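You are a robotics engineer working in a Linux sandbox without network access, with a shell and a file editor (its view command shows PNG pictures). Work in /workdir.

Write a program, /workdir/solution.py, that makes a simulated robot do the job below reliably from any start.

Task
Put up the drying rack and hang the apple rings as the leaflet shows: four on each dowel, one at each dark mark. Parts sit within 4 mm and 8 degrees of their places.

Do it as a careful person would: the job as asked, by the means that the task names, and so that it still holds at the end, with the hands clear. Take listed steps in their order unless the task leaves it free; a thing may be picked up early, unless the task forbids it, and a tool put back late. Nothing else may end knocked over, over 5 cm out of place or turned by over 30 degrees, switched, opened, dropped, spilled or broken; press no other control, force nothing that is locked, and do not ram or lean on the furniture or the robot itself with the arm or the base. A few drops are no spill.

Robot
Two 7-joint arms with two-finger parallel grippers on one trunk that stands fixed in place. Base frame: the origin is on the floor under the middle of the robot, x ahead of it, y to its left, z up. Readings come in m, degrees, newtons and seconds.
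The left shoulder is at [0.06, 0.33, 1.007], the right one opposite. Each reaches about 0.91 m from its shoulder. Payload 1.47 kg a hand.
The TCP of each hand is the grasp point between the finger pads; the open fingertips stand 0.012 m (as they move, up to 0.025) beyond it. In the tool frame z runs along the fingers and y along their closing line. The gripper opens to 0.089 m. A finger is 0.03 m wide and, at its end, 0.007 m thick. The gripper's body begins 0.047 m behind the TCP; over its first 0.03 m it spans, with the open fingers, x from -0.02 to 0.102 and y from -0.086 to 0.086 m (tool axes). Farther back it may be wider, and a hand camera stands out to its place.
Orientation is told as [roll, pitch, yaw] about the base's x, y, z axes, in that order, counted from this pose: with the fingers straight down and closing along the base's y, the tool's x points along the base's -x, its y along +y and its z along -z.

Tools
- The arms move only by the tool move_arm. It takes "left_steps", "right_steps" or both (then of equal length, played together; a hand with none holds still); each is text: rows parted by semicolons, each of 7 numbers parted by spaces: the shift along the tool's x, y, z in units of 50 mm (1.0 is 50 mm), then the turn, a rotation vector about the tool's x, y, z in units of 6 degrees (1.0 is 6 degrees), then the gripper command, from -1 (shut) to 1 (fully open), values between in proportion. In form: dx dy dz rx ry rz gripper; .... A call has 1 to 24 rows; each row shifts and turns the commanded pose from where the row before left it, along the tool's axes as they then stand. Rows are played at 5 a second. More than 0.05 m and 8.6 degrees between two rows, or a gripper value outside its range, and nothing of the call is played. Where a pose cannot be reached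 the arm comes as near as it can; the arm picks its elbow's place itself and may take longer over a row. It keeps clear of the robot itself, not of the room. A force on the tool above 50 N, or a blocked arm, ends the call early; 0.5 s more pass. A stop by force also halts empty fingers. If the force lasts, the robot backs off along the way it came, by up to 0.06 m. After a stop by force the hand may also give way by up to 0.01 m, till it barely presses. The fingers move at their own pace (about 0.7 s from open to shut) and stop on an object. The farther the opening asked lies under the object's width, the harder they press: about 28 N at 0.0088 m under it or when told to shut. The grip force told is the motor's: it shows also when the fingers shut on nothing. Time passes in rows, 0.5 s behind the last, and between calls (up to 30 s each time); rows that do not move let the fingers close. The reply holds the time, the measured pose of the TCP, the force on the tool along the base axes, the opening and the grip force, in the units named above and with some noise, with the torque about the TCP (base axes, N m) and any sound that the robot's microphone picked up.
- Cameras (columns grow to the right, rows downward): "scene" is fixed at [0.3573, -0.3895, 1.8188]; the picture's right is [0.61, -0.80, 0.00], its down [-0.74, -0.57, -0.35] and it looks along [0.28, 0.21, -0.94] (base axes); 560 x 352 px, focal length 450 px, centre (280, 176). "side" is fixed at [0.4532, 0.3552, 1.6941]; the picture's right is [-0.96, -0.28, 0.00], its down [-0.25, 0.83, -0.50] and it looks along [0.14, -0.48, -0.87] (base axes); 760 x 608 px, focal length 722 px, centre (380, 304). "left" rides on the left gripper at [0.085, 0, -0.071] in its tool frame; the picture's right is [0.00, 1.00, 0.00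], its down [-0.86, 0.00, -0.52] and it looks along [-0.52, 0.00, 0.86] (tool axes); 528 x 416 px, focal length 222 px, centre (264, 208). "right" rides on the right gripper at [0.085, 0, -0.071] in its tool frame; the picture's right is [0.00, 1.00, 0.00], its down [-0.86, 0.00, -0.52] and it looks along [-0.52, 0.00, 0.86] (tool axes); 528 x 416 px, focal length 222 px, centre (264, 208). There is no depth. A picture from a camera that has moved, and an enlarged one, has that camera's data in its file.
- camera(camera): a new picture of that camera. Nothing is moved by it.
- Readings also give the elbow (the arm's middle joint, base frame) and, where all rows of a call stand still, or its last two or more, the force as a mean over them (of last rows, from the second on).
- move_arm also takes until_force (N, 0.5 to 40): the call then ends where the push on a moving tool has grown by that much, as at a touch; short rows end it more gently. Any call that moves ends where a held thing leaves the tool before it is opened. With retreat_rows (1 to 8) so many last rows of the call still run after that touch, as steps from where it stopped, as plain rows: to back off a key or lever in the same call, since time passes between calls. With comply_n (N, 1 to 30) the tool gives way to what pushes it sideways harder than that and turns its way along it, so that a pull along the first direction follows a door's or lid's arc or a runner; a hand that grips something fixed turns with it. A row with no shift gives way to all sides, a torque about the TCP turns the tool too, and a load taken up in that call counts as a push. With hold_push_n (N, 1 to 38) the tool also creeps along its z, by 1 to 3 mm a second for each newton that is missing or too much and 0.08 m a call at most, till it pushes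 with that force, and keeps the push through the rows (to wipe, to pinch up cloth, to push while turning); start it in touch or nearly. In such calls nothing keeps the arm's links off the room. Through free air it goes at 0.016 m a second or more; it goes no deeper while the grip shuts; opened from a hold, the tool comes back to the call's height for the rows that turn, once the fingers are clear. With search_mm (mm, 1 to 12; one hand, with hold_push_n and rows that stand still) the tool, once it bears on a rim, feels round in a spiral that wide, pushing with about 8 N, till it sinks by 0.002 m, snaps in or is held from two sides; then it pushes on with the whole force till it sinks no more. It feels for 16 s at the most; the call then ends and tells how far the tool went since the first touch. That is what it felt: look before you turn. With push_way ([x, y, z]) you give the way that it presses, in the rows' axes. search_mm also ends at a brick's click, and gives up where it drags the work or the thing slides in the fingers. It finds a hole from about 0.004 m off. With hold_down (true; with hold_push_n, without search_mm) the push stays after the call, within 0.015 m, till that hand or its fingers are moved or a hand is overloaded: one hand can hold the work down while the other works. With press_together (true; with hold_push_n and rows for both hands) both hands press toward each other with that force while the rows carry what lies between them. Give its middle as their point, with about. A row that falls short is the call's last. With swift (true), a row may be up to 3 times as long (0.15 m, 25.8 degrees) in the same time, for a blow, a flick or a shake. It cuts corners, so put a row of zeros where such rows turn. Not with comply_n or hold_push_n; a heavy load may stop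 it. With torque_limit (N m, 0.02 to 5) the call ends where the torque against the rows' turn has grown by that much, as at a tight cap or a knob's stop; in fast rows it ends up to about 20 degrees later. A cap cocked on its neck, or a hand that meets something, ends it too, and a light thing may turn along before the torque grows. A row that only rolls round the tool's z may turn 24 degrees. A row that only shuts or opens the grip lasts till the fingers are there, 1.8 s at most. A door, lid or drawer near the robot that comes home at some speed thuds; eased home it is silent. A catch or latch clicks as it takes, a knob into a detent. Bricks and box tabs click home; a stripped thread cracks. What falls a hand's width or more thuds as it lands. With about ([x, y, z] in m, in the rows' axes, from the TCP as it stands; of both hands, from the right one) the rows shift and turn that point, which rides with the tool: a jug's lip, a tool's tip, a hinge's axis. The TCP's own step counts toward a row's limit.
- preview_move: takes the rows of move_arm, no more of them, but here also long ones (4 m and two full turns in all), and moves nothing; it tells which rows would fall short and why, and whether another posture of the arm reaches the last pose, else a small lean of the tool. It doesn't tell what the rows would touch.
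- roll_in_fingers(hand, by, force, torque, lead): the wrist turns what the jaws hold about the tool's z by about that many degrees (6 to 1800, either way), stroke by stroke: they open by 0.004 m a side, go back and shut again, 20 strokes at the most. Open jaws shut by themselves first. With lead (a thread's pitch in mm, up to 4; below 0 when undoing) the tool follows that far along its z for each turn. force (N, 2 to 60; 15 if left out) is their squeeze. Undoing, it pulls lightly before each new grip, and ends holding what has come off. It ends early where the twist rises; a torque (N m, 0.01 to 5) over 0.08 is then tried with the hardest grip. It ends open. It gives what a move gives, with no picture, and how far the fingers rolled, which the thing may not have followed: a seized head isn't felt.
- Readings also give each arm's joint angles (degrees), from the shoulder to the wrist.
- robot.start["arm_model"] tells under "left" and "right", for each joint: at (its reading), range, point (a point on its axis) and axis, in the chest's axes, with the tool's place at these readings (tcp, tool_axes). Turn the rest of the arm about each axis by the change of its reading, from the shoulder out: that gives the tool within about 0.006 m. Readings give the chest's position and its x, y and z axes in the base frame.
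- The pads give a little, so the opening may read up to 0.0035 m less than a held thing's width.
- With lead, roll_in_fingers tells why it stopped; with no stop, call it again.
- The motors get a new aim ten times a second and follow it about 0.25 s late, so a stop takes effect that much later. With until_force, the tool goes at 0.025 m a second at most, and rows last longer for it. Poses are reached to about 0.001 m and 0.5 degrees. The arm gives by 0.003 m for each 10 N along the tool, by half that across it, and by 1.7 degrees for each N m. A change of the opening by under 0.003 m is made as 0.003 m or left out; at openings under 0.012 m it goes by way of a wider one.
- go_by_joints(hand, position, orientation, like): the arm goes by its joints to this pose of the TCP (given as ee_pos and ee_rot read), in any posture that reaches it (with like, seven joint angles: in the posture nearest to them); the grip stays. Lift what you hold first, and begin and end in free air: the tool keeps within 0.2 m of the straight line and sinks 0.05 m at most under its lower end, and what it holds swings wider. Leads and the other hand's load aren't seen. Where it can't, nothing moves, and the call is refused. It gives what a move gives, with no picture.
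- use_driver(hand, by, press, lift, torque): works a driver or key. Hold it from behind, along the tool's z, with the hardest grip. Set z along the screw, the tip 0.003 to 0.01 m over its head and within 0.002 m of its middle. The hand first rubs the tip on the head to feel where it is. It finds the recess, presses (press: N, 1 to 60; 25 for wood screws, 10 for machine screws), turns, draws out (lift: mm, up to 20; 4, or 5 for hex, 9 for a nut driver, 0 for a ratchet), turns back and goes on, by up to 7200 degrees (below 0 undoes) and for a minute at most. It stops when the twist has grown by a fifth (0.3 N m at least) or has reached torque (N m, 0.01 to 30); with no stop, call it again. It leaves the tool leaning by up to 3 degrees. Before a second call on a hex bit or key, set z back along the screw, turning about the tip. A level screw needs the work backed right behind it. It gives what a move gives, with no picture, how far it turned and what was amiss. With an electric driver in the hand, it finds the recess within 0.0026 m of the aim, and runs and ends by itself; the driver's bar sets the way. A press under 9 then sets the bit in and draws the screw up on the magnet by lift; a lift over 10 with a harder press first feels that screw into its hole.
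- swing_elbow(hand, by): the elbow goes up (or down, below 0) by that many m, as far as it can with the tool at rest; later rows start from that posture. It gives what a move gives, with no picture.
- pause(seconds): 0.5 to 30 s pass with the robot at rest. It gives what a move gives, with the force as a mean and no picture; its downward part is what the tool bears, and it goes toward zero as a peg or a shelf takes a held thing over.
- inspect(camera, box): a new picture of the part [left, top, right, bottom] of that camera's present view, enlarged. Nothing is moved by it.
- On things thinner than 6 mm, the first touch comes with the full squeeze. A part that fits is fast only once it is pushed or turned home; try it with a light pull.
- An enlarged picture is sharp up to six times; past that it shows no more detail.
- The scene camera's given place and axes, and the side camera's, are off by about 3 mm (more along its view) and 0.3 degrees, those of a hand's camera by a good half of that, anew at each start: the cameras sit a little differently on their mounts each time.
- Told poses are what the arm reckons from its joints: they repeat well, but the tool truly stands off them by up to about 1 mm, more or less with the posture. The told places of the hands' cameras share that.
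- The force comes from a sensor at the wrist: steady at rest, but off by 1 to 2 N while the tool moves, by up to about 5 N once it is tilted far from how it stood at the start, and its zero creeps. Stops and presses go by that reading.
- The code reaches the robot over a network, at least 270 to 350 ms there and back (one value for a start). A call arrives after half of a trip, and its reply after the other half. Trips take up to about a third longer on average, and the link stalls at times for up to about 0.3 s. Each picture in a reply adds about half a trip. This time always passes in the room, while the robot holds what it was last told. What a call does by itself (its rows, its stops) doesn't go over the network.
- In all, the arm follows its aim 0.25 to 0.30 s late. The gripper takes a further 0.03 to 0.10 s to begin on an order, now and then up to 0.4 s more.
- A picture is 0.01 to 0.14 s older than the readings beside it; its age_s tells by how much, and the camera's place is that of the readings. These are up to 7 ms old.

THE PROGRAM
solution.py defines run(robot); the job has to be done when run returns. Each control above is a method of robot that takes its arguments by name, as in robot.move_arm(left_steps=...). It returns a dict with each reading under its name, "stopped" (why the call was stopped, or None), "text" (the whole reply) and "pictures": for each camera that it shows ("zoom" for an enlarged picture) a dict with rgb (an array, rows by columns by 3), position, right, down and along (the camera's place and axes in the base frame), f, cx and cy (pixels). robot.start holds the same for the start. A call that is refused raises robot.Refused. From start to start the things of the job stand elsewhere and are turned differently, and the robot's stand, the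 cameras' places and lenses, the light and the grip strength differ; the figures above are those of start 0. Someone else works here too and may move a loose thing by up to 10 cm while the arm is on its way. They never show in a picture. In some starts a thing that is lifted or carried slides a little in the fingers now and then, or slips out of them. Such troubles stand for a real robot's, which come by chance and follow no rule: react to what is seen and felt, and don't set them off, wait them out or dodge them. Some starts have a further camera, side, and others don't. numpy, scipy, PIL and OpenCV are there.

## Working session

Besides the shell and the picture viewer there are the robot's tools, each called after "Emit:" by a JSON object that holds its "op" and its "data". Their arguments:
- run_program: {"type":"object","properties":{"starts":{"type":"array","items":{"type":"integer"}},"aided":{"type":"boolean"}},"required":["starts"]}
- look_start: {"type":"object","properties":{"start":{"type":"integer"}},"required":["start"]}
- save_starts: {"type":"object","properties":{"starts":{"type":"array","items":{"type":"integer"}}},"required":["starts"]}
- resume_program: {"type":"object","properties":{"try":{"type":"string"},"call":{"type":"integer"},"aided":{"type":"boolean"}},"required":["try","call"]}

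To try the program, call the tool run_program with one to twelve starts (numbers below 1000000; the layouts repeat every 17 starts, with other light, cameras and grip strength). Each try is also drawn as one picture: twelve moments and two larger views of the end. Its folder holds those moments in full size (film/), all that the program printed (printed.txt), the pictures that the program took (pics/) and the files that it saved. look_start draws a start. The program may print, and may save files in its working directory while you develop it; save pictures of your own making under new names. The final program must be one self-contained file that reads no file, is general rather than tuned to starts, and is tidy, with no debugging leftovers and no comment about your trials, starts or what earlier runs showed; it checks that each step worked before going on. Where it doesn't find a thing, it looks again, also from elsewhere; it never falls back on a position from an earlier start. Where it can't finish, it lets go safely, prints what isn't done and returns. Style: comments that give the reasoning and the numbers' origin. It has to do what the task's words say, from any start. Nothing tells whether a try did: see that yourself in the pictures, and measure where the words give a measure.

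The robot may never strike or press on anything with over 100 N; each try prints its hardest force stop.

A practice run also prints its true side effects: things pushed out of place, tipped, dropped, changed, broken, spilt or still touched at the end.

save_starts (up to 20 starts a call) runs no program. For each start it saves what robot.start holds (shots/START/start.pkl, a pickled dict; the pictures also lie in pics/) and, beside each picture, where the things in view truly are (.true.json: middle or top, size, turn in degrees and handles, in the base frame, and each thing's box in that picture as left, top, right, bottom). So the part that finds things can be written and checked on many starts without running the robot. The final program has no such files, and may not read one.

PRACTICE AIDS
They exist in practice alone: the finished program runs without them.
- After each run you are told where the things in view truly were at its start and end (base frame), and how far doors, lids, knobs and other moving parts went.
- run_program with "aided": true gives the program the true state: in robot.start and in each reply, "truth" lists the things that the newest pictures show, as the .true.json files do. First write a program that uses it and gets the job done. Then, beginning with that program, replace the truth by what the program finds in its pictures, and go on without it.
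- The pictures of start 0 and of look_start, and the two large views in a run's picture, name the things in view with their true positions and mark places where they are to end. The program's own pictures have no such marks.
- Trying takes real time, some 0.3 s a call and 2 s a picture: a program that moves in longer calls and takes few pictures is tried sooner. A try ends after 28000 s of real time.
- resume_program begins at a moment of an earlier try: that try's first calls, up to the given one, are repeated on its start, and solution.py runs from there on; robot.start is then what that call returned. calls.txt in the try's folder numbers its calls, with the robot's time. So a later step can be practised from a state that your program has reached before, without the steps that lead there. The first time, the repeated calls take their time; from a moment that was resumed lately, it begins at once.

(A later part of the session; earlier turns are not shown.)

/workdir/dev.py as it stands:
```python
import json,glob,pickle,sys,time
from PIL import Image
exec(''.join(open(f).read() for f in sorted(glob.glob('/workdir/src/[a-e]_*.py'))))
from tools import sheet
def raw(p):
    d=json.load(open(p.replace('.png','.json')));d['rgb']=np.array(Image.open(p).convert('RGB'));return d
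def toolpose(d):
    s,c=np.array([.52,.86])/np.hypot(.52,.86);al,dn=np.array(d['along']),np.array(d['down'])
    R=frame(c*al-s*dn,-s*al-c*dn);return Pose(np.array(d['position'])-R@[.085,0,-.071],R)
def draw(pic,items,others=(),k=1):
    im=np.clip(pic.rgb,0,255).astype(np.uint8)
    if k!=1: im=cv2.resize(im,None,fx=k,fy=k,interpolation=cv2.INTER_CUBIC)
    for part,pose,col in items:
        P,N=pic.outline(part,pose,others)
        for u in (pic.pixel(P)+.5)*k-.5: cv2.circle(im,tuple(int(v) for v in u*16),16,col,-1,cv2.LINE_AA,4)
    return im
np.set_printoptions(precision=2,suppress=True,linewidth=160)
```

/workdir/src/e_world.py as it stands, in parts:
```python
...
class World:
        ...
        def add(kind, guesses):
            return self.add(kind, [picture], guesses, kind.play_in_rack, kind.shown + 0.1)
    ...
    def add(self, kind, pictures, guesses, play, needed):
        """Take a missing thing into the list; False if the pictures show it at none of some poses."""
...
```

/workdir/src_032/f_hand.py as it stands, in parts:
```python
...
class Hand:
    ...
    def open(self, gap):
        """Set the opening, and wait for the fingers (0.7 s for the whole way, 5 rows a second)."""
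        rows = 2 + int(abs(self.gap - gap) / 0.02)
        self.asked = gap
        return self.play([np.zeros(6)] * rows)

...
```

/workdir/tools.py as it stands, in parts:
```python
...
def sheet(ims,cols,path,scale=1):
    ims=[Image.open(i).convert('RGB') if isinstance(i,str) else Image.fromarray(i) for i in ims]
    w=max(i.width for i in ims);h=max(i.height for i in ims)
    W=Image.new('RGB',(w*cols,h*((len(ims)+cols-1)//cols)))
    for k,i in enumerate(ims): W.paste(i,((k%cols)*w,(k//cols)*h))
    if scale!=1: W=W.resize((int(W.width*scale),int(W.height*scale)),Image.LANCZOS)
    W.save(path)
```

Emit:
{"op": "save_starts", "data": {"starts": [1040,1041,1042,1043,1044,1045,1046,1047,1048,1049,1050,1051,1052,1053,1054,1055,1056,1057,1058,1059]}}

```text
shots/1040: start.pkl, pics/000_scene.true.json, pics/000_right.true.json, pics/000_left.true.json, pics/000_side.true.json
shots/1041: start.pkl, pics/000_scene.true.json, pics/000_right.true.json, pics/000_left.true.json, pics/000_side.true.json
shots/1042: start.pkl, pics/000_scene.true.json, pics/000_right.true.json, pics/000_left.true.json, pics/000_side.true.json
shots/1043: start.pkl, pics/000_scene.true.json, pics/000_right.true.json, pics/000_left.true.json, pics/000_side.true.json
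shots/1044: start.pkl, pics/000_scene.true.json, pics/000_right.true.json, pics/000_left.true.json, pics/000_side.true.json
shots/1045: start.pkl, pics/000_scene.true.json, pics/000_right.true.json, pics/000_left.true.json, pics/000_side.true.json
shots/1046: start.pkl, pics/000_scene.true.json, pics/000_right.true.json, pics/000_left.true.json, pics/000_side.true.json
shots/1047: start.pkl, pics/000_scene.true.json, pics/000_right.true.json, pics/000_left.true.json, pics/000_side.true.json
shots/1048: start.pkl, pics/000_scene.true.json, pics/000_right.true.json, pics/000_left.true.json, pics/000_side.true.json
shots/1049: start.pkl, pics/000_scene.true.json, pics/000_right.true.json, pics/000_left.true.json, pics/000_side.true.json
shots/1050: start.pkl, pics/000_scene.true.json, pics/000_right.true.json, pics/000_left.true.json, pics/000_side.true.json
shots/1051: start.pkl, pics/000_scene.true.json, pics/000_right.true.json, pics/000_left.true.json, pics/000_side.true.json
shots/1052: start.pkl, pics/000_scene.true.json, pics/000_right.true.json, pics/000_left.true.json, pics/000_side.true.json
shots/1053: start.pkl, pics/000_scene.true.json, pics/000_right.true.json, pics/000_left.true.json, pics/000_side.true.json
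shots/1054: start.pkl, pics/000_scene.true.json, pics/000_right.true.json, pics/000_left.true.json, pics/000_side.true.json
shots/1055: start.pkl, pics/000_scene.true.json, pics/000_right.true.json, pics/000_left.true.json, pics/000_side.true.json
shots/1056: start.pkl, pics/000_scene.true.json, pics/000_right.true.json, pics/000_left.true.json, pics/000_side.true.json
shots/1057: start.pkl, pics/000_scene.true.json, pics/000_right.true.json, pics/000_left.true.json, pics/000_side.true.json
shots/1058: start.pkl, pics/000_scene.true.json, pics/000_right.true.json, pics/000_left.true.json, pics/000_side.true.json
shots/1059: start.pkl, pics/000_scene.true.json, pics/000_right.true.json, pics/000_left.true.json, pics/000_side.true.json
```

Emit:
{"op": "save_starts", "data": {"starts": [1060,1061,1062,1063,1064,1065,1066,1067,1068,1069,1070,1071,1072,1073,1074,1075,1076,1077,1078,1079]}}

```text
shots/1060: start.pkl, pics/000_scene.true.json, pics/000_right.true.json, pics/000_left.true.json, pics/000_side.true.json
shots/1061: start.pkl, pics/000_scene.true.json, pics/000_right.true.json, pics/000_left.true.json, pics/000_side.true.json
shots/1062: start.pkl, pics/000_scene.true.json, pics/000_right.true.json, pics/000_left.true.json, pics/000_side.true.json
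shots/1063: start.pkl, pics/000_scene.true.json, pics/000_right.true.json, pics/000_left.true.json, pics/000_side.true.json
shots/1064: start.pkl, pics/000_scene.true.json, pics/000_right.true.json, pics/000_left.true.json, pics/000_side.true.json
shots/1065: start.pkl, pics/000_scene.true.json, pics/000_right.true.json, pics/000_left.true.json, pics/000_side.true.json
shots/1066: start.pkl, pics/000_scene.true.json, pics/000_right.true.json, pics/000_left.true.json, pics/000_side.true.json
shots/1067: start.pkl, pics/000_scene.true.json, pics/000_right.true.json, pics/000_left.true.json, pics/000_side.true.json
shots/1068: start.pkl, pics/000_scene.true.json, pics/000_right.true.json, pics/000_left.true.json, pics/000_side.true.json
shots/1069: start.pkl, pics/000_scene.true.json, pics/000_right.true.json, pics/000_left.true.json, pics/000_side.true.json
shots/1070: start.pkl, pics/000_scene.true.json, pics/000_right.true.json, pics/000_left.true.json, pics/000_side.true.json
shots/1071: start.pkl, pics/000_scene.true.json, pics/000_right.true.json, pics/000_left.true.json, pics/000_side.true.json
shots/1072: start.pkl, pics/000_scene.true.json, pics/000_right.true.json, pics/000_left.true.json, pics/000_side.true.json
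shots/1073: start.pkl, pics/000_scene.true.json, pics/000_right.true.json, pics/000_left.true.json, pics/000_side.true.json
shots/1074: start.pkl, pics/000_scene.true.json, pics/000_right.true.json, pics/000_left.true.json, pics/000_side.true.json
shots/1075: start.pkl, pics/000_scene.true.json, pics/000_right.true.json, pics/000_left.true.json, pics/000_side.true.json
shots/1076: start.pkl, pics/000_scene.true.json, pics/000_right.true.json, pics/000_left.true.json, pics/000_side.true.json
shots/1077: start.pkl, pics/000_scene.true.json, pics/000_right.true.json, pics/000_left.true.json, pics/000_side.true.json
shots/1078: start.pkl, pics/000_scene.true.json, pics/000_right.true.json, pics/000_left.true.json, pics/000_side.true.json
shots/1079: start.pkl, pics/000_scene.true.json, pics/000_right.true.json, pics/000_left.true.json, pics/000_side.true.json
```

```bash
cd /workdir && cat > u6.py <<'E'
from dev import *
import os,re
R=[];seen=set()
for f in sorted(glob.glob('shots/*/pics/000_*.png')+glob.glob('runs/*/pics/000_*.png')):
    cam=f.split('_')[-1][:-4];n=int(re.findall(r'(?:shots/|start)(\d+)',f)[0])
    if cam not in('left','right') or (n,cam) in seen: continue
    seen.add((n,cam));r=raw(f);a=r['rgb'].astype(np.float32);h,w=a.shape[:2]
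    s=a[-14:-2,200:330];white=np.median(-np.diff(np.log(s+4)).reshape(-1,2),0)
    g=a.mean(2);col=g[:,240:290].mean(1);top=h-60+np.argmax(np.diff(col[-60:]))
    d=np.diff(col[top-5:top+7]);sharp=d.max()/max(1,d.sum())
    grain=(s-cv2.blur(s,(7,1))).std()
    R.append((n,cam,r['f'],h-top,*white,s.mean(),np.percentile(g,90),sharp,grain,w,h))
A=np.array([r[2:] for r in R],float);print(len(R))
for i,k in enumerate('f rows wr wg level p90 sharp grain w h'.split()):
    o=np.argsort(A[:,i]);print(k,'med %.2f'%np.median(A[:,i]),'low',*['%d%s:%.2f'%(R[j][0],R[j][1][0],A[j,i]) for j in o[:5]],'high',*['%d%s:%.2f'%(R[j][0],R[j][1][0],A[j,i]) for j in o[-5:]])
E
python u6.py
```

```text
382
f med 222.10 low 0l:222.10 0r:222.10 3l:222.10 3r:222.10 1l:222.10 high 1077r:222.10 1078l:222.10 1078r:222.10 1079l:222.10 1079r:222.10
rows med 35.00 low 58l:4.00 1020l:5.00 83l:6.00 50l:7.00 75l:7.00 high 22r:60.00 1054r:60.00 1052r:60.00 4r:60.00 11l:60.00
wr med 0.03 low 124r:-0.24 78l:-0.06 8l:-0.05 112l:-0.05 111l:-0.03 high 68r:0.09 93l:0.09 1047r:0.10 1022l:0.10 1073r:0.12
wg med 0.04 low 124r:-0.08 112l:-0.03 8l:-0.03 1003l:-0.03 1052l:-0.02 high 85r:0.11 68r:0.12 1047r:0.12 1060r:0.15 44r:0.20
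level med 119.31 low 1051r:56.57 58l:74.39 8l:82.71 1020l:84.14 1054l:85.87 high 1007l:157.75 23r:165.71 120l:166.58 34l:167.52 19l:182.07
p90 med 149.83 low 1051r:63.67 98r:109.33 67r:112.00 84l:114.33 59r:117.67 high 34l:198.33 23r:200.00 99l:200.33 120l:210.67 19l:229.33
sharp med 0.84 low 1073r:0.30 119l:0.33 1043r:0.36 1044l:0.36 1040r:0.39 high 1005r:52.63 1078r:53.78 60l:66.97 1042r:72.69 68r:77.37
grain med 1.10 low 0r:0.59 4r:0.59 113r:0.59 120r:0.59 1061r:0.59 high 75r:2.27 1005l:2.29 1000l:2.33 1069r:2.34 51l:5.45
w med 528.00 low 0l:528.00 0r:528.00 3l:528.00 3r:528.00 1l:528.00 high 1077r:528.00 1078l:528.00 1078r:528.00 1079l:528.00 1079r:528.00
h med 416.00 low 0l:416.00 0r:416.00 3l:416.00 3r:416.00 1l:416.00 high 1077r:416.00 1078l:416.00 1078r:416.00 1079l:416.00 1079r:416.00
```

```bash
cd /workdir && python - <<'E'
from dev import *
ims=[]
for n,c in ((1051,'right'),(19,'left'),(44,'right'),(51,'left'),(1073,'right'),(119,'left'),(58,'left'),(1020,'left')):
    f=(glob.glob('shots/%d/pics/000_%s.png'%(n,c))+glob.glob('runs/*_start%d/pics/000_%s.png'%(n,c)))[0]
    ims.append(cv2.resize(np.array(Image.open(f).convert('RGB')),(396,312),interpolation=cv2.INTER_AREA))
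sheet(ims,4,'pics/f.png',1)
E
```

```text
(no output)
```

View /workdir/pics/f.png

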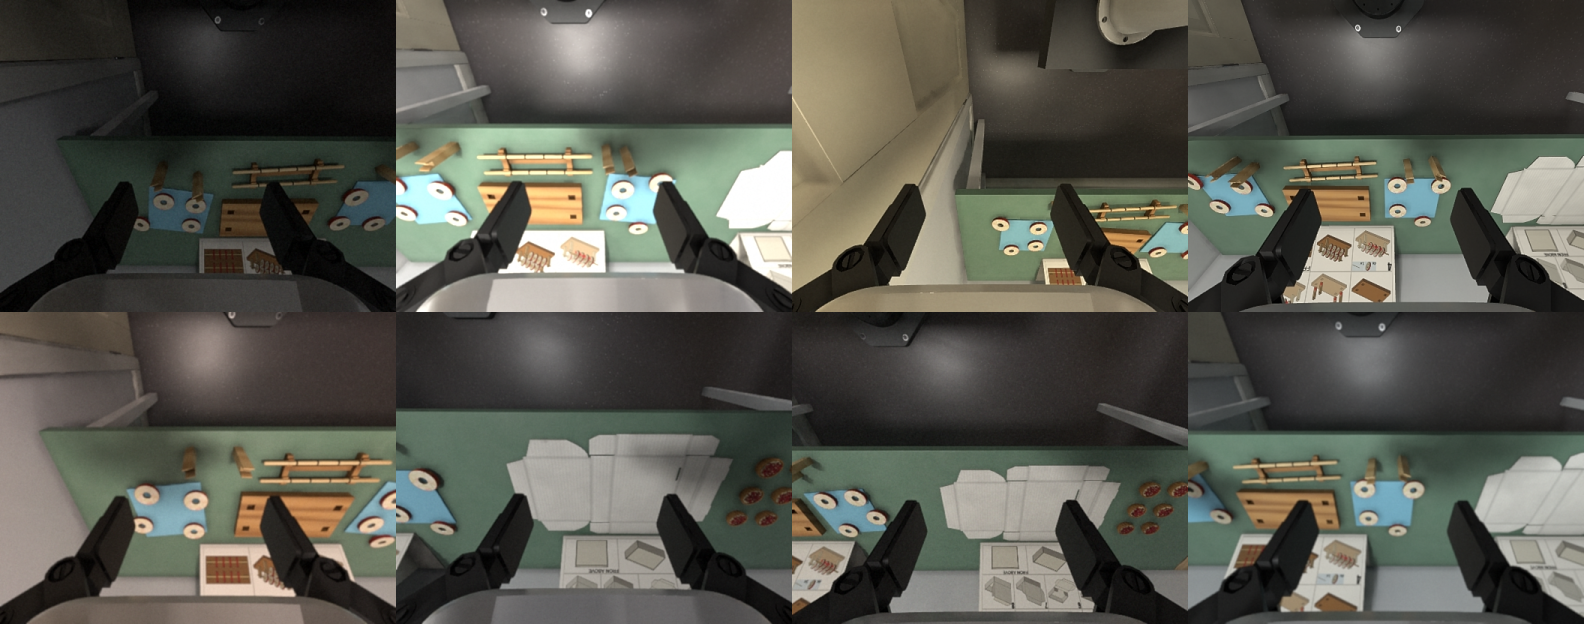

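```bash
cd /workdir && ls && wc -l src/*.py && cat build.sh
```

```text
__pycache__
build.sh
c1.py
d1.py
d10.py
d2.py
d3.py
d4.py
d5.py
d6.py
d7.py
d8.py
d9.py
dev.py
dl.sh
e1.py
e2.py
e3.py
ed.py
exp.py
fits.py
inj
kin.py
lg.sh
lib0.py
lk.py
mock.py
mock2.py
mockall.sh
ov.py
ov.txt
pics
runs
s1.py
s2.py
s2all.sh
s3.py
s4.py
s5.py
s6.py
shots
solution.py
src
src_021
src_028
src_029
src_030
src_032
st.py
start0
stock.py
sv.py
t1.py
t10.py
t2.py
t3.py
t4.py
t5.py
t6.py
t7.py
t8.py
t9.py
tools.py
tv.py
u1.py
u2.py
u3.py
u4.py
u5.py
u6.py
wd.py
   135 src/a_base.py
   324 src/b_parts.py
   115 src/c_fit.py
    95 src/d_find.py
   226 src/e_world.py
   548 src/f_hand.py
   750 src/g_job.py
   155 src/z_dev.py
  2348 total
#!/bin/bash
# ./build.sh final | ./build.sh [inj/file.py]
cd /workdir
if [ "$1" = final ]; then cat src/[a-y]_*.py > solution.py; else cat src/[a-z]_*.py $1 > solution.py; fi
python -m py_compile solution.py && wc -l solution.py
```

```bash
cd /workdir && cat src/a_base.py src/b_parts.py
```

```text
"""Put up the apple-ring drying rack: four posts, then the far and the near dowel with four rings each.

The rings cannot pass the posts, so a dowel is threaded in the air, as the leaflet draws it: one
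hand holds it by an end, the other slides the rings to the marks, and it is then laid in the forks.
Everything is found with the hand cameras, by fitting the parts' known outlines to the pictures.
Lengths are in m, angles in degrees, places in the base frame unless said otherwise.
"""
import collections
import itertools
from functools import partial

import cv2
import numpy as np
from scipy.optimize import linprog
from scipy.spatial.transform import Rotation

X, Y, Z = np.eye(3)

# Sizes of the kit, measured in enlarged pictures of the hand cameras.
TABLE = 0.75
MAT_HALF = np.array([0.0875, 0.0875, 0.003])
REST_HALF, REST_SEAT = np.array([0.036, 0.081, 0.0095]), 0.014      # the dowels' stand, and its notches' height
BASE_HALF = np.array([0.072, 0.130, 0.010])
SOCKET_X, SOCKET_Y, SOCKET_HALF, SOCKET_DEEP = 0.038, 0.105, 0.0095, 0.015
POST_HALF = np.array([0.009, 0.009, 0.043])
SLOT_HALF, SLOT_MOUTH, SLOT_DEEP = 0.0047, 0.0067, 0.012
DOWEL_HALF, DOWEL_R, DOWEL_TAPER, DOWEL_END_R = 0.128, 0.004, 0.003, 0.0025
MARKS, MARK_HALF = (-0.063, -0.021, 0.021, 0.063), 0.002
RING_R, FLESH_R, HOLE_R, RING_HALF = 0.0288, 0.0279, 0.0099, 0.0045
HANG = HOLE_R - DOWEL_R             # how far a ring's middle hangs under the dowel's axis
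RING_GIVE = 0.004                   # asked so far under its width, the fingers hold a ring gently (about 6 N)
ROWS = SIDES = (1, -1)              # far and near; left and right


class Trouble(Exception):
    """A step did not work; the job looks around and takes it up again."""


# ---------------------------------------------------------------- poses

def norm(v):
    return np.linalg.norm(v, axis=-1)


def unit(v):
    v = np.asarray(v, float)
    return v / norm(v)[..., None]


def turn(axis, degrees):
    """Rotation matrix about a unit axis."""
    x, y, z = axis
    K = np.array([[0, -z, y], [z, 0, -x], [-y, x, 0]])
    a = np.radians(degrees)
    return np.eye(3) + np.sin(a) * K + (1 - np.cos(a)) * K @ K


def turn_of(R):
    """Rotation vector of a matrix, in degrees."""
    return np.degrees(Rotation.from_matrix(R).as_rotvec())


def turn_by(vector):
    return Rotation.from_rotvec(np.radians(vector)).as_matrix()


def frame(z, x):
    """Axes with the given z, and x as near to the given one as can be."""
    z = unit(z)
    x = unit(x - z * (x @ z))
    return np.column_stack([x, np.cross(z, x), z])


def pointing(axis, way):
    return axis if axis @ way >= 0 else -axis


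def heading_of(v):
    return np.degrees(np.arctan2(v[1], v[0]))


def angle_between(a, b):
    return np.degrees(np.arccos(np.clip(unit(a) @ unit(b), -1, 1)))


def leaning(heading, tilt):
    """Tool axes with the fingers tilted from straight down toward a heading, the camera on top."""
    return turn(Z, heading) @ turn(Y, -tilt) @ np.diag([1.0, -1.0, -1.0])


class Pose:
    """A place p and axes R (as columns)."""

    def __init__(self, p, R=np.eye(3)):
        self.p, self.R = np.array(p, float), R

    def __mul__(self, other):
        return Pose(self.at(other.p), self.R @ other.R)

    def at(self, local):
        return self.p + np.asarray(local) @ self.R.T

    def local(self, points):
        return (points - self.p) @ self.R

    def inverse(self):
        return Pose(-self.p @ self.R, self.R.T)

    def shifted(self, by):
        return Pose(self.p + by, self.R)

    def turned(self, R, about):
        return Pose(about + R @ (self.p - about), R @ self.R)

    def squared(self, way):
        """Turned on the spot until that axis which is nearest to a direction lies along it."""
        axis = pointing(self.R[:, np.abs(way @ self.R).argmax()], way)
        return self.turned(turn(unit(np.cross(axis, way) + 1e-12), angle_between(axis, way)), self.p)

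    def toward(self, other, share):
        return Pose(self.p + share * (other.p - self.p), self.R @ turn_by(share * turn_of(self.R.T @ other.R)))

    def gap_to(self, other):
        """Distance and angle to another pose."""
        return norm(other.p - self.p), norm(turn_of(self.R.T @ other.R))

    def is_near(self, other, distance, angle):
        return bool(np.all(np.less(self.gap_to(other), (distance, angle))))


def placing(local, R, place):
    """The pose with axes R whose point `local` lies at `place`."""
    return Pose(place - R @ np.asarray(local), R)


# ---------------------------------------------------------------- shapes

class Block:
    """A box, or a disc about its z, for clearances and for what hides what."""

    def __init__(self, pose, half, disc=False):
        self.pose, self.half, self.disc = pose, np.array(half, float), disc

    def moved(self, pose):
        return Block(pose * self.pose, self.half, self.disc)

    def distance(self, points):
        q = np.abs(self.pose.local(points))
        if self.disc:
            q = np.stack([norm(q[..., :2]), q[..., 2]], -1) - self.half[1:]
        else:
            q = q - self.half
        return norm(np.maximum(q, 0)) + np.minimum(q.max(-1), 0)

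    def hides(self, eye, points, margin):
        start = self.pose.local(eye)
        way = self.pose.local(points) - start
        way[np.abs(way) < 1e-9] = 1e-9
        a, b = (-self.half - margin - start) / way, (self.half + margin - start) / way
        enter, leave = np.minimum(a, b).max(1), np.maximum(a, b).min(1)
        hit = (enter < leave) & (enter < 1) & (leave > 0)
        if self.disc:
            ends = [start[:2] + t[:, None] * way[:, :2] for t in (enter, (enter + leave) / 2, leave)]
            hit &= norm(np.array(ends)).min(0) < self.half[0] + margin
        return hit

    def skin(self, spacing):
        """Points spread over the surface."""
        if self.disc:
            rim = circle(self.half[0], 0, 32)[0]
            return self.pose.at(np.vstack([rim + self.half[2] * Z, rim - self.half[2] * Z]))
        ticks = [np.linspace(-1, 1, int(np.ceil(2 * h / spacing)) + 1) for h in self.half]
        grid = np.stack(np.meshgrid(*ticks), -1).reshape(-1, 3)
        return self.pose.at(grid[np.abs(grid).max(1) == 1] * self.half)


def span(x, y, z):
    """The block between the given bounds."""
    bounds = np.array([x, y, z], float)
    return Block(Pose(bounds.mean(1)), np.abs(bounds[:, 1] - bounds[:, 0]) / 2)


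def line(a, b, spacing):
    """Points along a straight edge, clear of its corners, with its direction at each."""
    a, b = np.array(a, float), np.array(b, float)
    count = max(1, int(round(norm(b - a) / spacing)))
    return a + np.outer((np.arange(count) + 0.5) / count, b - a), np.tile(unit(b - a), (count, 1))


def circle(radius, z, count):
    a = 2 * np.pi * np.arange(count) / count
    out = np.column_stack([np.cos(a), np.sin(a), 0 * a])
    return radius * out + z * Z, np.cross(Z, out)


def joined(edges):
    return np.vstack([e[0] for e in edges]), np.vstack([e[1] for e in edges])


def only(edge, keep):
    return edge[0][keep], edge[1][keep]


def square(centre, hx, hy, spacing):
    corners = [centre + [sx * hx, sy * hy, 0] for sx, sy in ((1, 1), (-1, 1), (-1, -1), (1, -1))]
    return [line(corners[i - 1], corners[i], spacing) for i in range(4)]


def resting(part, floors, yaws, tilts=(0,)):
    """Poses over the origin in which a part, tilted about its x, touches a floor so high over the table."""
    for floor, tilt in itertools.product(floors, tilts):
        for yaw in yaws if tilt else yaws[:part.flat_yaws]:
            R = turn(Z, yaw) @ turn(X, tilt)
            yield Pose((TABLE + floor + np.abs(R[2]) @ part.half) * Z, R)


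class Part:
    """A thing on the table. `edges(eye)` gives the edges seen from there, all in its own frame.

    To be found, it tells its stuff, the ways it may lie when laid out and after a fall (both as
    arguments of `resting`), how far a fit may move it from such a guess (see `fit`), and the share
    of its outline that shows from afar. To be taken, it tells its width, and the opening with
    which the fingers come.
    """
    disc = False
    flat_yaws = None                # how many of the yaws look different while it is not tilted
    fallen = [], []
    likeness = 0.36                 # a part has 0.43 or more, other things of its tint under 0.35
    shown = 0.42
    blur = 0.0005                   # how far a true edge may lie from the model's

    def __init__(self, pose):
        self.pose = pose
        self.carried = False

    def block(self):
        return Block(self.pose, self.half, self.disc)

    def twins(self):
        """The poses in which it fills much the same space."""
        return [self.pose]

    def edges(self, eye):
        hx, hy, hz = self.half
        found = square(hz * Z, hx, hy, 0.005)
        for edge, out, reach in zip(square(-hz * Z, hx, hy, 0.01), (X, Y, -X, -Y), (hx, hy, hx, hy)):
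            if eye @ out > reach:
                found.append(edge)
        return joined(found)


class Mat(Part):
    half, stuff, count = MAT_HALF, 'mat', 2
    laid_out = [0], range(0, 90, 4)
    play = [0.006, 0.006, 0, 0, 0, 3]


class Base(Part):
    """x points away from the robot, y to the left along the dowels."""
    half, stuff, count = BASE_HALF, 'dark wood', 1
    laid_out = [0], range(-45, 45, 3)
    blur = 0.0009                   # its edges are rounded
    play = [0.006, 0.006, 0, 0, 0, 3]

    def edges(self, eye):
        found = [super().edges(eye)]
        for sx, sy in itertools.product((-1, 1), repeat=2):
            found += square(np.array([sx * SOCKET_X, sy * SOCKET_Y, self.half[2]]), SOCKET_HALF, SOCKET_HALF, 0.003)
        return joined(found)

    def seat(self, row, side):
        """Where a post belongs; row is 1 for far and -1 for near, side is 1 for left."""
        return self.pose * Pose([row * SOCKET_X, side * SOCKET_Y, self.half[2] - SOCKET_DEEP + POST_HALF[2]])

    def bed(self, row):
        """Where a dowel belongs."""
        height = self.half[2] - SOCKET_DEEP + 2 * POST_HALF[2] - SLOT_DEEP + DOWEL_R
        return self.pose * Pose([row * SOCKET_X, 0, height])


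class Post(Part):
    """z points to the fork, y along its slot."""
    half, stuff, count = POST_HALF, 'light wood', 4
    width, opening = 2 * POST_HALF[0], 0.028
    flat_yaws = 1
    laid_out = [0], [0]
    fallen = [0.003, 0.02], range(0, 360, 10), (0, 90, 77, 60)
    shown = 0.35                    # its faces all have one colour
    play_in_rack = [0.001, 0.001, 0.001, 1, 1, 2]

    @property
    def upright(self):
        return self.pose.R[2, 2] > 0.99

    @property
    def play(self):
        return [0.004, 0.004, 0.002, 0, 0, 8] if self.upright else [0.004, 0.004, 0.004, 6, 6, 6]

    def twins(self):
        turns = itertools.product([0], range(0, 180, 15)) if self.upright else itertools.product((0, 180), (0, 90))
        return [self.pose * Pose(np.zeros(3), turn(X, flip) @ turn(Z, roll)) for flip, roll in turns]

    def stances(self, held):
        """Its axes when put down from a grip, in groups from the best to the worst: standing with
        the slot as in the rack, standing across, lying on the face that the hand leaves free."""
        up = pointing(np.cross(Y, held.R[:, 2]), -Z) @ held.R
        can_stand = held.R[2, 2] < -0.1             # else the hand would be in the table
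        return [[turn(Z, heading) for heading in (0, 180, -30, 30, 150, -150) if can_stand],
                [turn(Z, heading) for heading in (90, -90, 60, -60, 120, -120) if can_stand],
                [turn(Z, heading) @ frame(up, Z).T for heading in (0, 180, -15, 15, 165, -165)]]

    def edges(self, eye):
        h, _, top = self.half
        floor, flare, foot = top - SLOT_DEEP, top - 0.004, -top + 0.0015       # the foot is chamfered
        facing = {(axis, s): s * eye[axis] > h for axis in (0, 1) for s in (-1, 1)}
        found = []
        for sx, sy in itertools.product((-1, 1), repeat=2):
            if facing[0, sx] or facing[1, sy]:
                found.append(line([sx * h, sy * h, foot], [sx * h, sy * h, top], 0.004))
            if eye[2] > top or facing[1, sy]:
                found.append(line([sx * SLOT_HALF, sy * h, flare], [sx * SLOT_MOUTH, sy * h, top], 0.002))
            if facing[1, sy] or eye[2] > top:
                found.append(line([sx * SLOT_HALF, sy * h, floor], [sx * SLOT_HALF, sy * h, flare], 0.003))
        for s in (-1, 1):
            if eye[2] > top or facing[0, s]:
                found.append(line([s * h, -h, top], [s * h, h, top], 0.002))
            if eye[2] > top and s * eye[0] > SLOT_HALF:
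                found.append(line([s * SLOT_HALF, -h, flare], [s * SLOT_HALF, h, flare], 0.002))
            if facing[1, s] or eye[2] > top:
                found.append(line([-SLOT_HALF, s * h, floor], [SLOT_HALF, s * h, floor], 0.002))
            if facing[0, s] or eye[2] < top:
                found.append(line([s * h, -h, foot], [s * h, h, foot], 0.002))
            if facing[1, s] or eye[2] < top:
                found.append(line([-h, s * h, foot], [h, s * h, foot], 0.002))
        found = joined(found)
        solid = [span((-h, h), (-h, h), (foot, floor))]
        solid += [span((s * SLOT_MOUTH, s * h), (-h, h), (floor, top)) for s in (-1, 1)]
        return only(found, ~np.any([b.hides(eye, found[0], -0.0002) for b in solid], 0))


class Slot(Post):
    """Only the edges of a post's slot: they alone tell its ends, and its faces, apart."""

    def edges(self, eye):
        found = super().edges(eye)
        return only(found, (np.abs(found[0][:, 0]) < SLOT_MOUTH) & (found[0][:, 2] > 0))


class Dowel(Part):
    """y runs along it."""
    half, stuff, count = np.array([DOWEL_R, DOWEL_HALF, DOWEL_R]), 'light wood', 2
    width, opening = 2 * DOWEL_R, 0.018
    laid_out = [REST_SEAT], range(-45, 45, 2)
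    fallen = [0.003, 0.02], range(-90, 90, 3), (0, 5, -5, 14, -14)
    play = [0.004, 0.006, 0.004, 2, 0, 2]
    play_in_rack = [0.001, 0.004, 0.0003, 0, 0, 0.5]

    def hanging(self, toward_left, askew=0):
        """The pose of a ring that hangs so far from the middle."""
        along = pointing(self.pose.R[:, 1], Y)
        return Pose(self.pose.p + toward_left * along - HANG * Z, turn(Z, askew) @ frame(along, Z))

    def station_of(self, place):
        return pointing(self.pose.R[:, 1], Y) @ (place - self.pose.p)

    def edges(self, eye):
        front = unit(eye * [1, 0, 1])
        across = np.cross(Y, front)
        end = DOWEL_HALF - DOWEL_TAPER
        found = [line(s * DOWEL_R * across - end * Y, s * DOWEL_R * across + end * Y, 0.004) for s in (-1, 1)]
        for y, a in itertools.product(np.add.outer(MARKS, (-MARK_HALF, MARK_HALF)).ravel(), (-0.7, -0.25, 0.25, 0.7)):
            out = np.cos(a) * front + np.sin(a) * across
            found.append(([y * Y + DOWEL_R * out], [np.cross(Y, out)]))
        for s, a in itertools.product((-1, 1), (-0.5, -0.17, 0.17, 0.5)):
            # The outline of an end is its near rim, or its far rim where the end face is seen.
            out = (-1 if s * eye[1] > DOWEL_HALF else 1) * np.cos(a) * front + np.sin(a) * across
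            found.append(([s * DOWEL_HALF * Y + DOWEL_END_R * out], [np.cross(Y, out)]))
        return joined(found)


class Tip(Part):
    """A dowel's end face and the chamfer round it, seen end-on; z points out of the dowel."""

    def edges(self, eye):
        return joined([circle(DOWEL_END_R, 0, 24), circle(DOWEL_R, -DOWEL_TAPER, 12)])


class Ring(Part):
    """z is its axis."""
    half, stuff, count = np.array([RING_R, RING_R, RING_HALF]), 'apple', 8
    width, opening = 2 * RING_R, 2 * RING_R + 0.012
    disc, flat_yaws = True, 1
    laid_out = [0.004], [0]
    fallen = [0.003, 0.02], range(0, 360, 30), (0, 22, 45, 70, 90)
    likeness = 0.29                 # on its rim, its faces take the ground's tint; only the peel counts
    shown = 0.55
    play = [0.004, 0.004, 0.004, 8, 8, 0]
    play_in_rack = [0.0005, 0.001, 0.004, 8, 1.5, 0]

    def twins(self):
        if abs(self.pose.R[2, 2]) > 0.5:
            return [self.pose]
        return [Pose(self.pose.p - lower * Z, turn(Z, yaw) @ self.pose.squared(Z).R)
                for lower in (0, 0.007, 0.014) for yaw in (0, -12, 12)] + [self.pose]

    def stances(self, held):
        """Its axes when put down from a grip: flat, with the hand above it."""
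        return [[turn(Z, heading) @ turn(X, 180 * (held.R[2, 2] > 0)) for heading in range(0, 360, 30)], [], []]

    def edges(self, eye):
        near = RING_HALF * np.sign(eye[2])
        found = []
        for z in (near, -near):
            rim = circle(RING_R, z, 60)
            peel_seen = np.sum(unit(eye - rim[0]) * unit(rim[0] * [1, 1, 0]), 1) > 0.1
            if z == near and abs(eye[2]) > 0.1 * norm(eye):
                found += [only(rim, ~peel_seen), circle(FLESH_R, z, 60), circle(HOLE_R, z, 30)]
            else:
                found.append(only(rim, peel_seen))
        return joined(found)


def fingertip(gap):
    """How far the tips stand beyond the TCP: 12 mm when open, and they swing on 55 mm links."""
    return np.sqrt(0.055 ** 2 - (gap / 2 - 0.0089) ** 2) - 0.030


class Fingertips(Part):
    """The two tips as the hand's own camera sees them, in tool axes."""

    def __init__(self, pose, gap):
        super().__init__(pose)
        self.gap = gap

    def edges(self, eye):
        tip, g = fingertip(self.gap), self.gap / 2
        found = []
        for s in (-1, 1):
            found += [line([0.015, s * (g + 0.0074), tip - 0.003], [0.015, s * (g + 0.0074), tip - 0.013], 0.001),
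                      line([0.0141, s * (g + 0.002), tip - 0.0009], [0.0141, s * (g + 0.0065), tip - 0.0009], 0.0005)]
        return joined(found)


def hand_blocks(gap):
    """The gripper in tool axes, from the stated sizes and from pictures of it."""
    tip, g = fingertip(gap), gap / 2
    blocks = []
    for s in (-1, 1):
        blocks += [span((-0.015, 0.015), (s * g, s * (g + 0.007)), (tip - 0.039, tip)),
                   span((-0.008, 0.008), (s * g, s * (g + 0.012)), (tip - 0.055, tip - 0.005)),
                   span((-0.014, 0.014), (s * g, s * (g + 0.024)), (tip - 0.060, tip - 0.036)),
                   span((-0.014, 0.014), (0, s * (0.052 + 0.38 * gap)), (-0.075, -0.038))]
    return blocks + [span((-0.025, 0.025), (-0.05, 0.05), (-0.11, -0.047)),      # body
                     span((-0.04, 0.04), (-0.05, 0.05), (-0.25, -0.11)),         # wrist
                     span((-0.058, 0), (-0.019, 0.019), (-0.125, -0.082)),       # connector
                     Block(Pose([0.091, 0, -0.081], turn(Y, -31)), [0.014] * 3),  # camera
                     span((0.03, 0.1), (-0.008, 0.008), (-0.16, -0.09))]         # its rod
```

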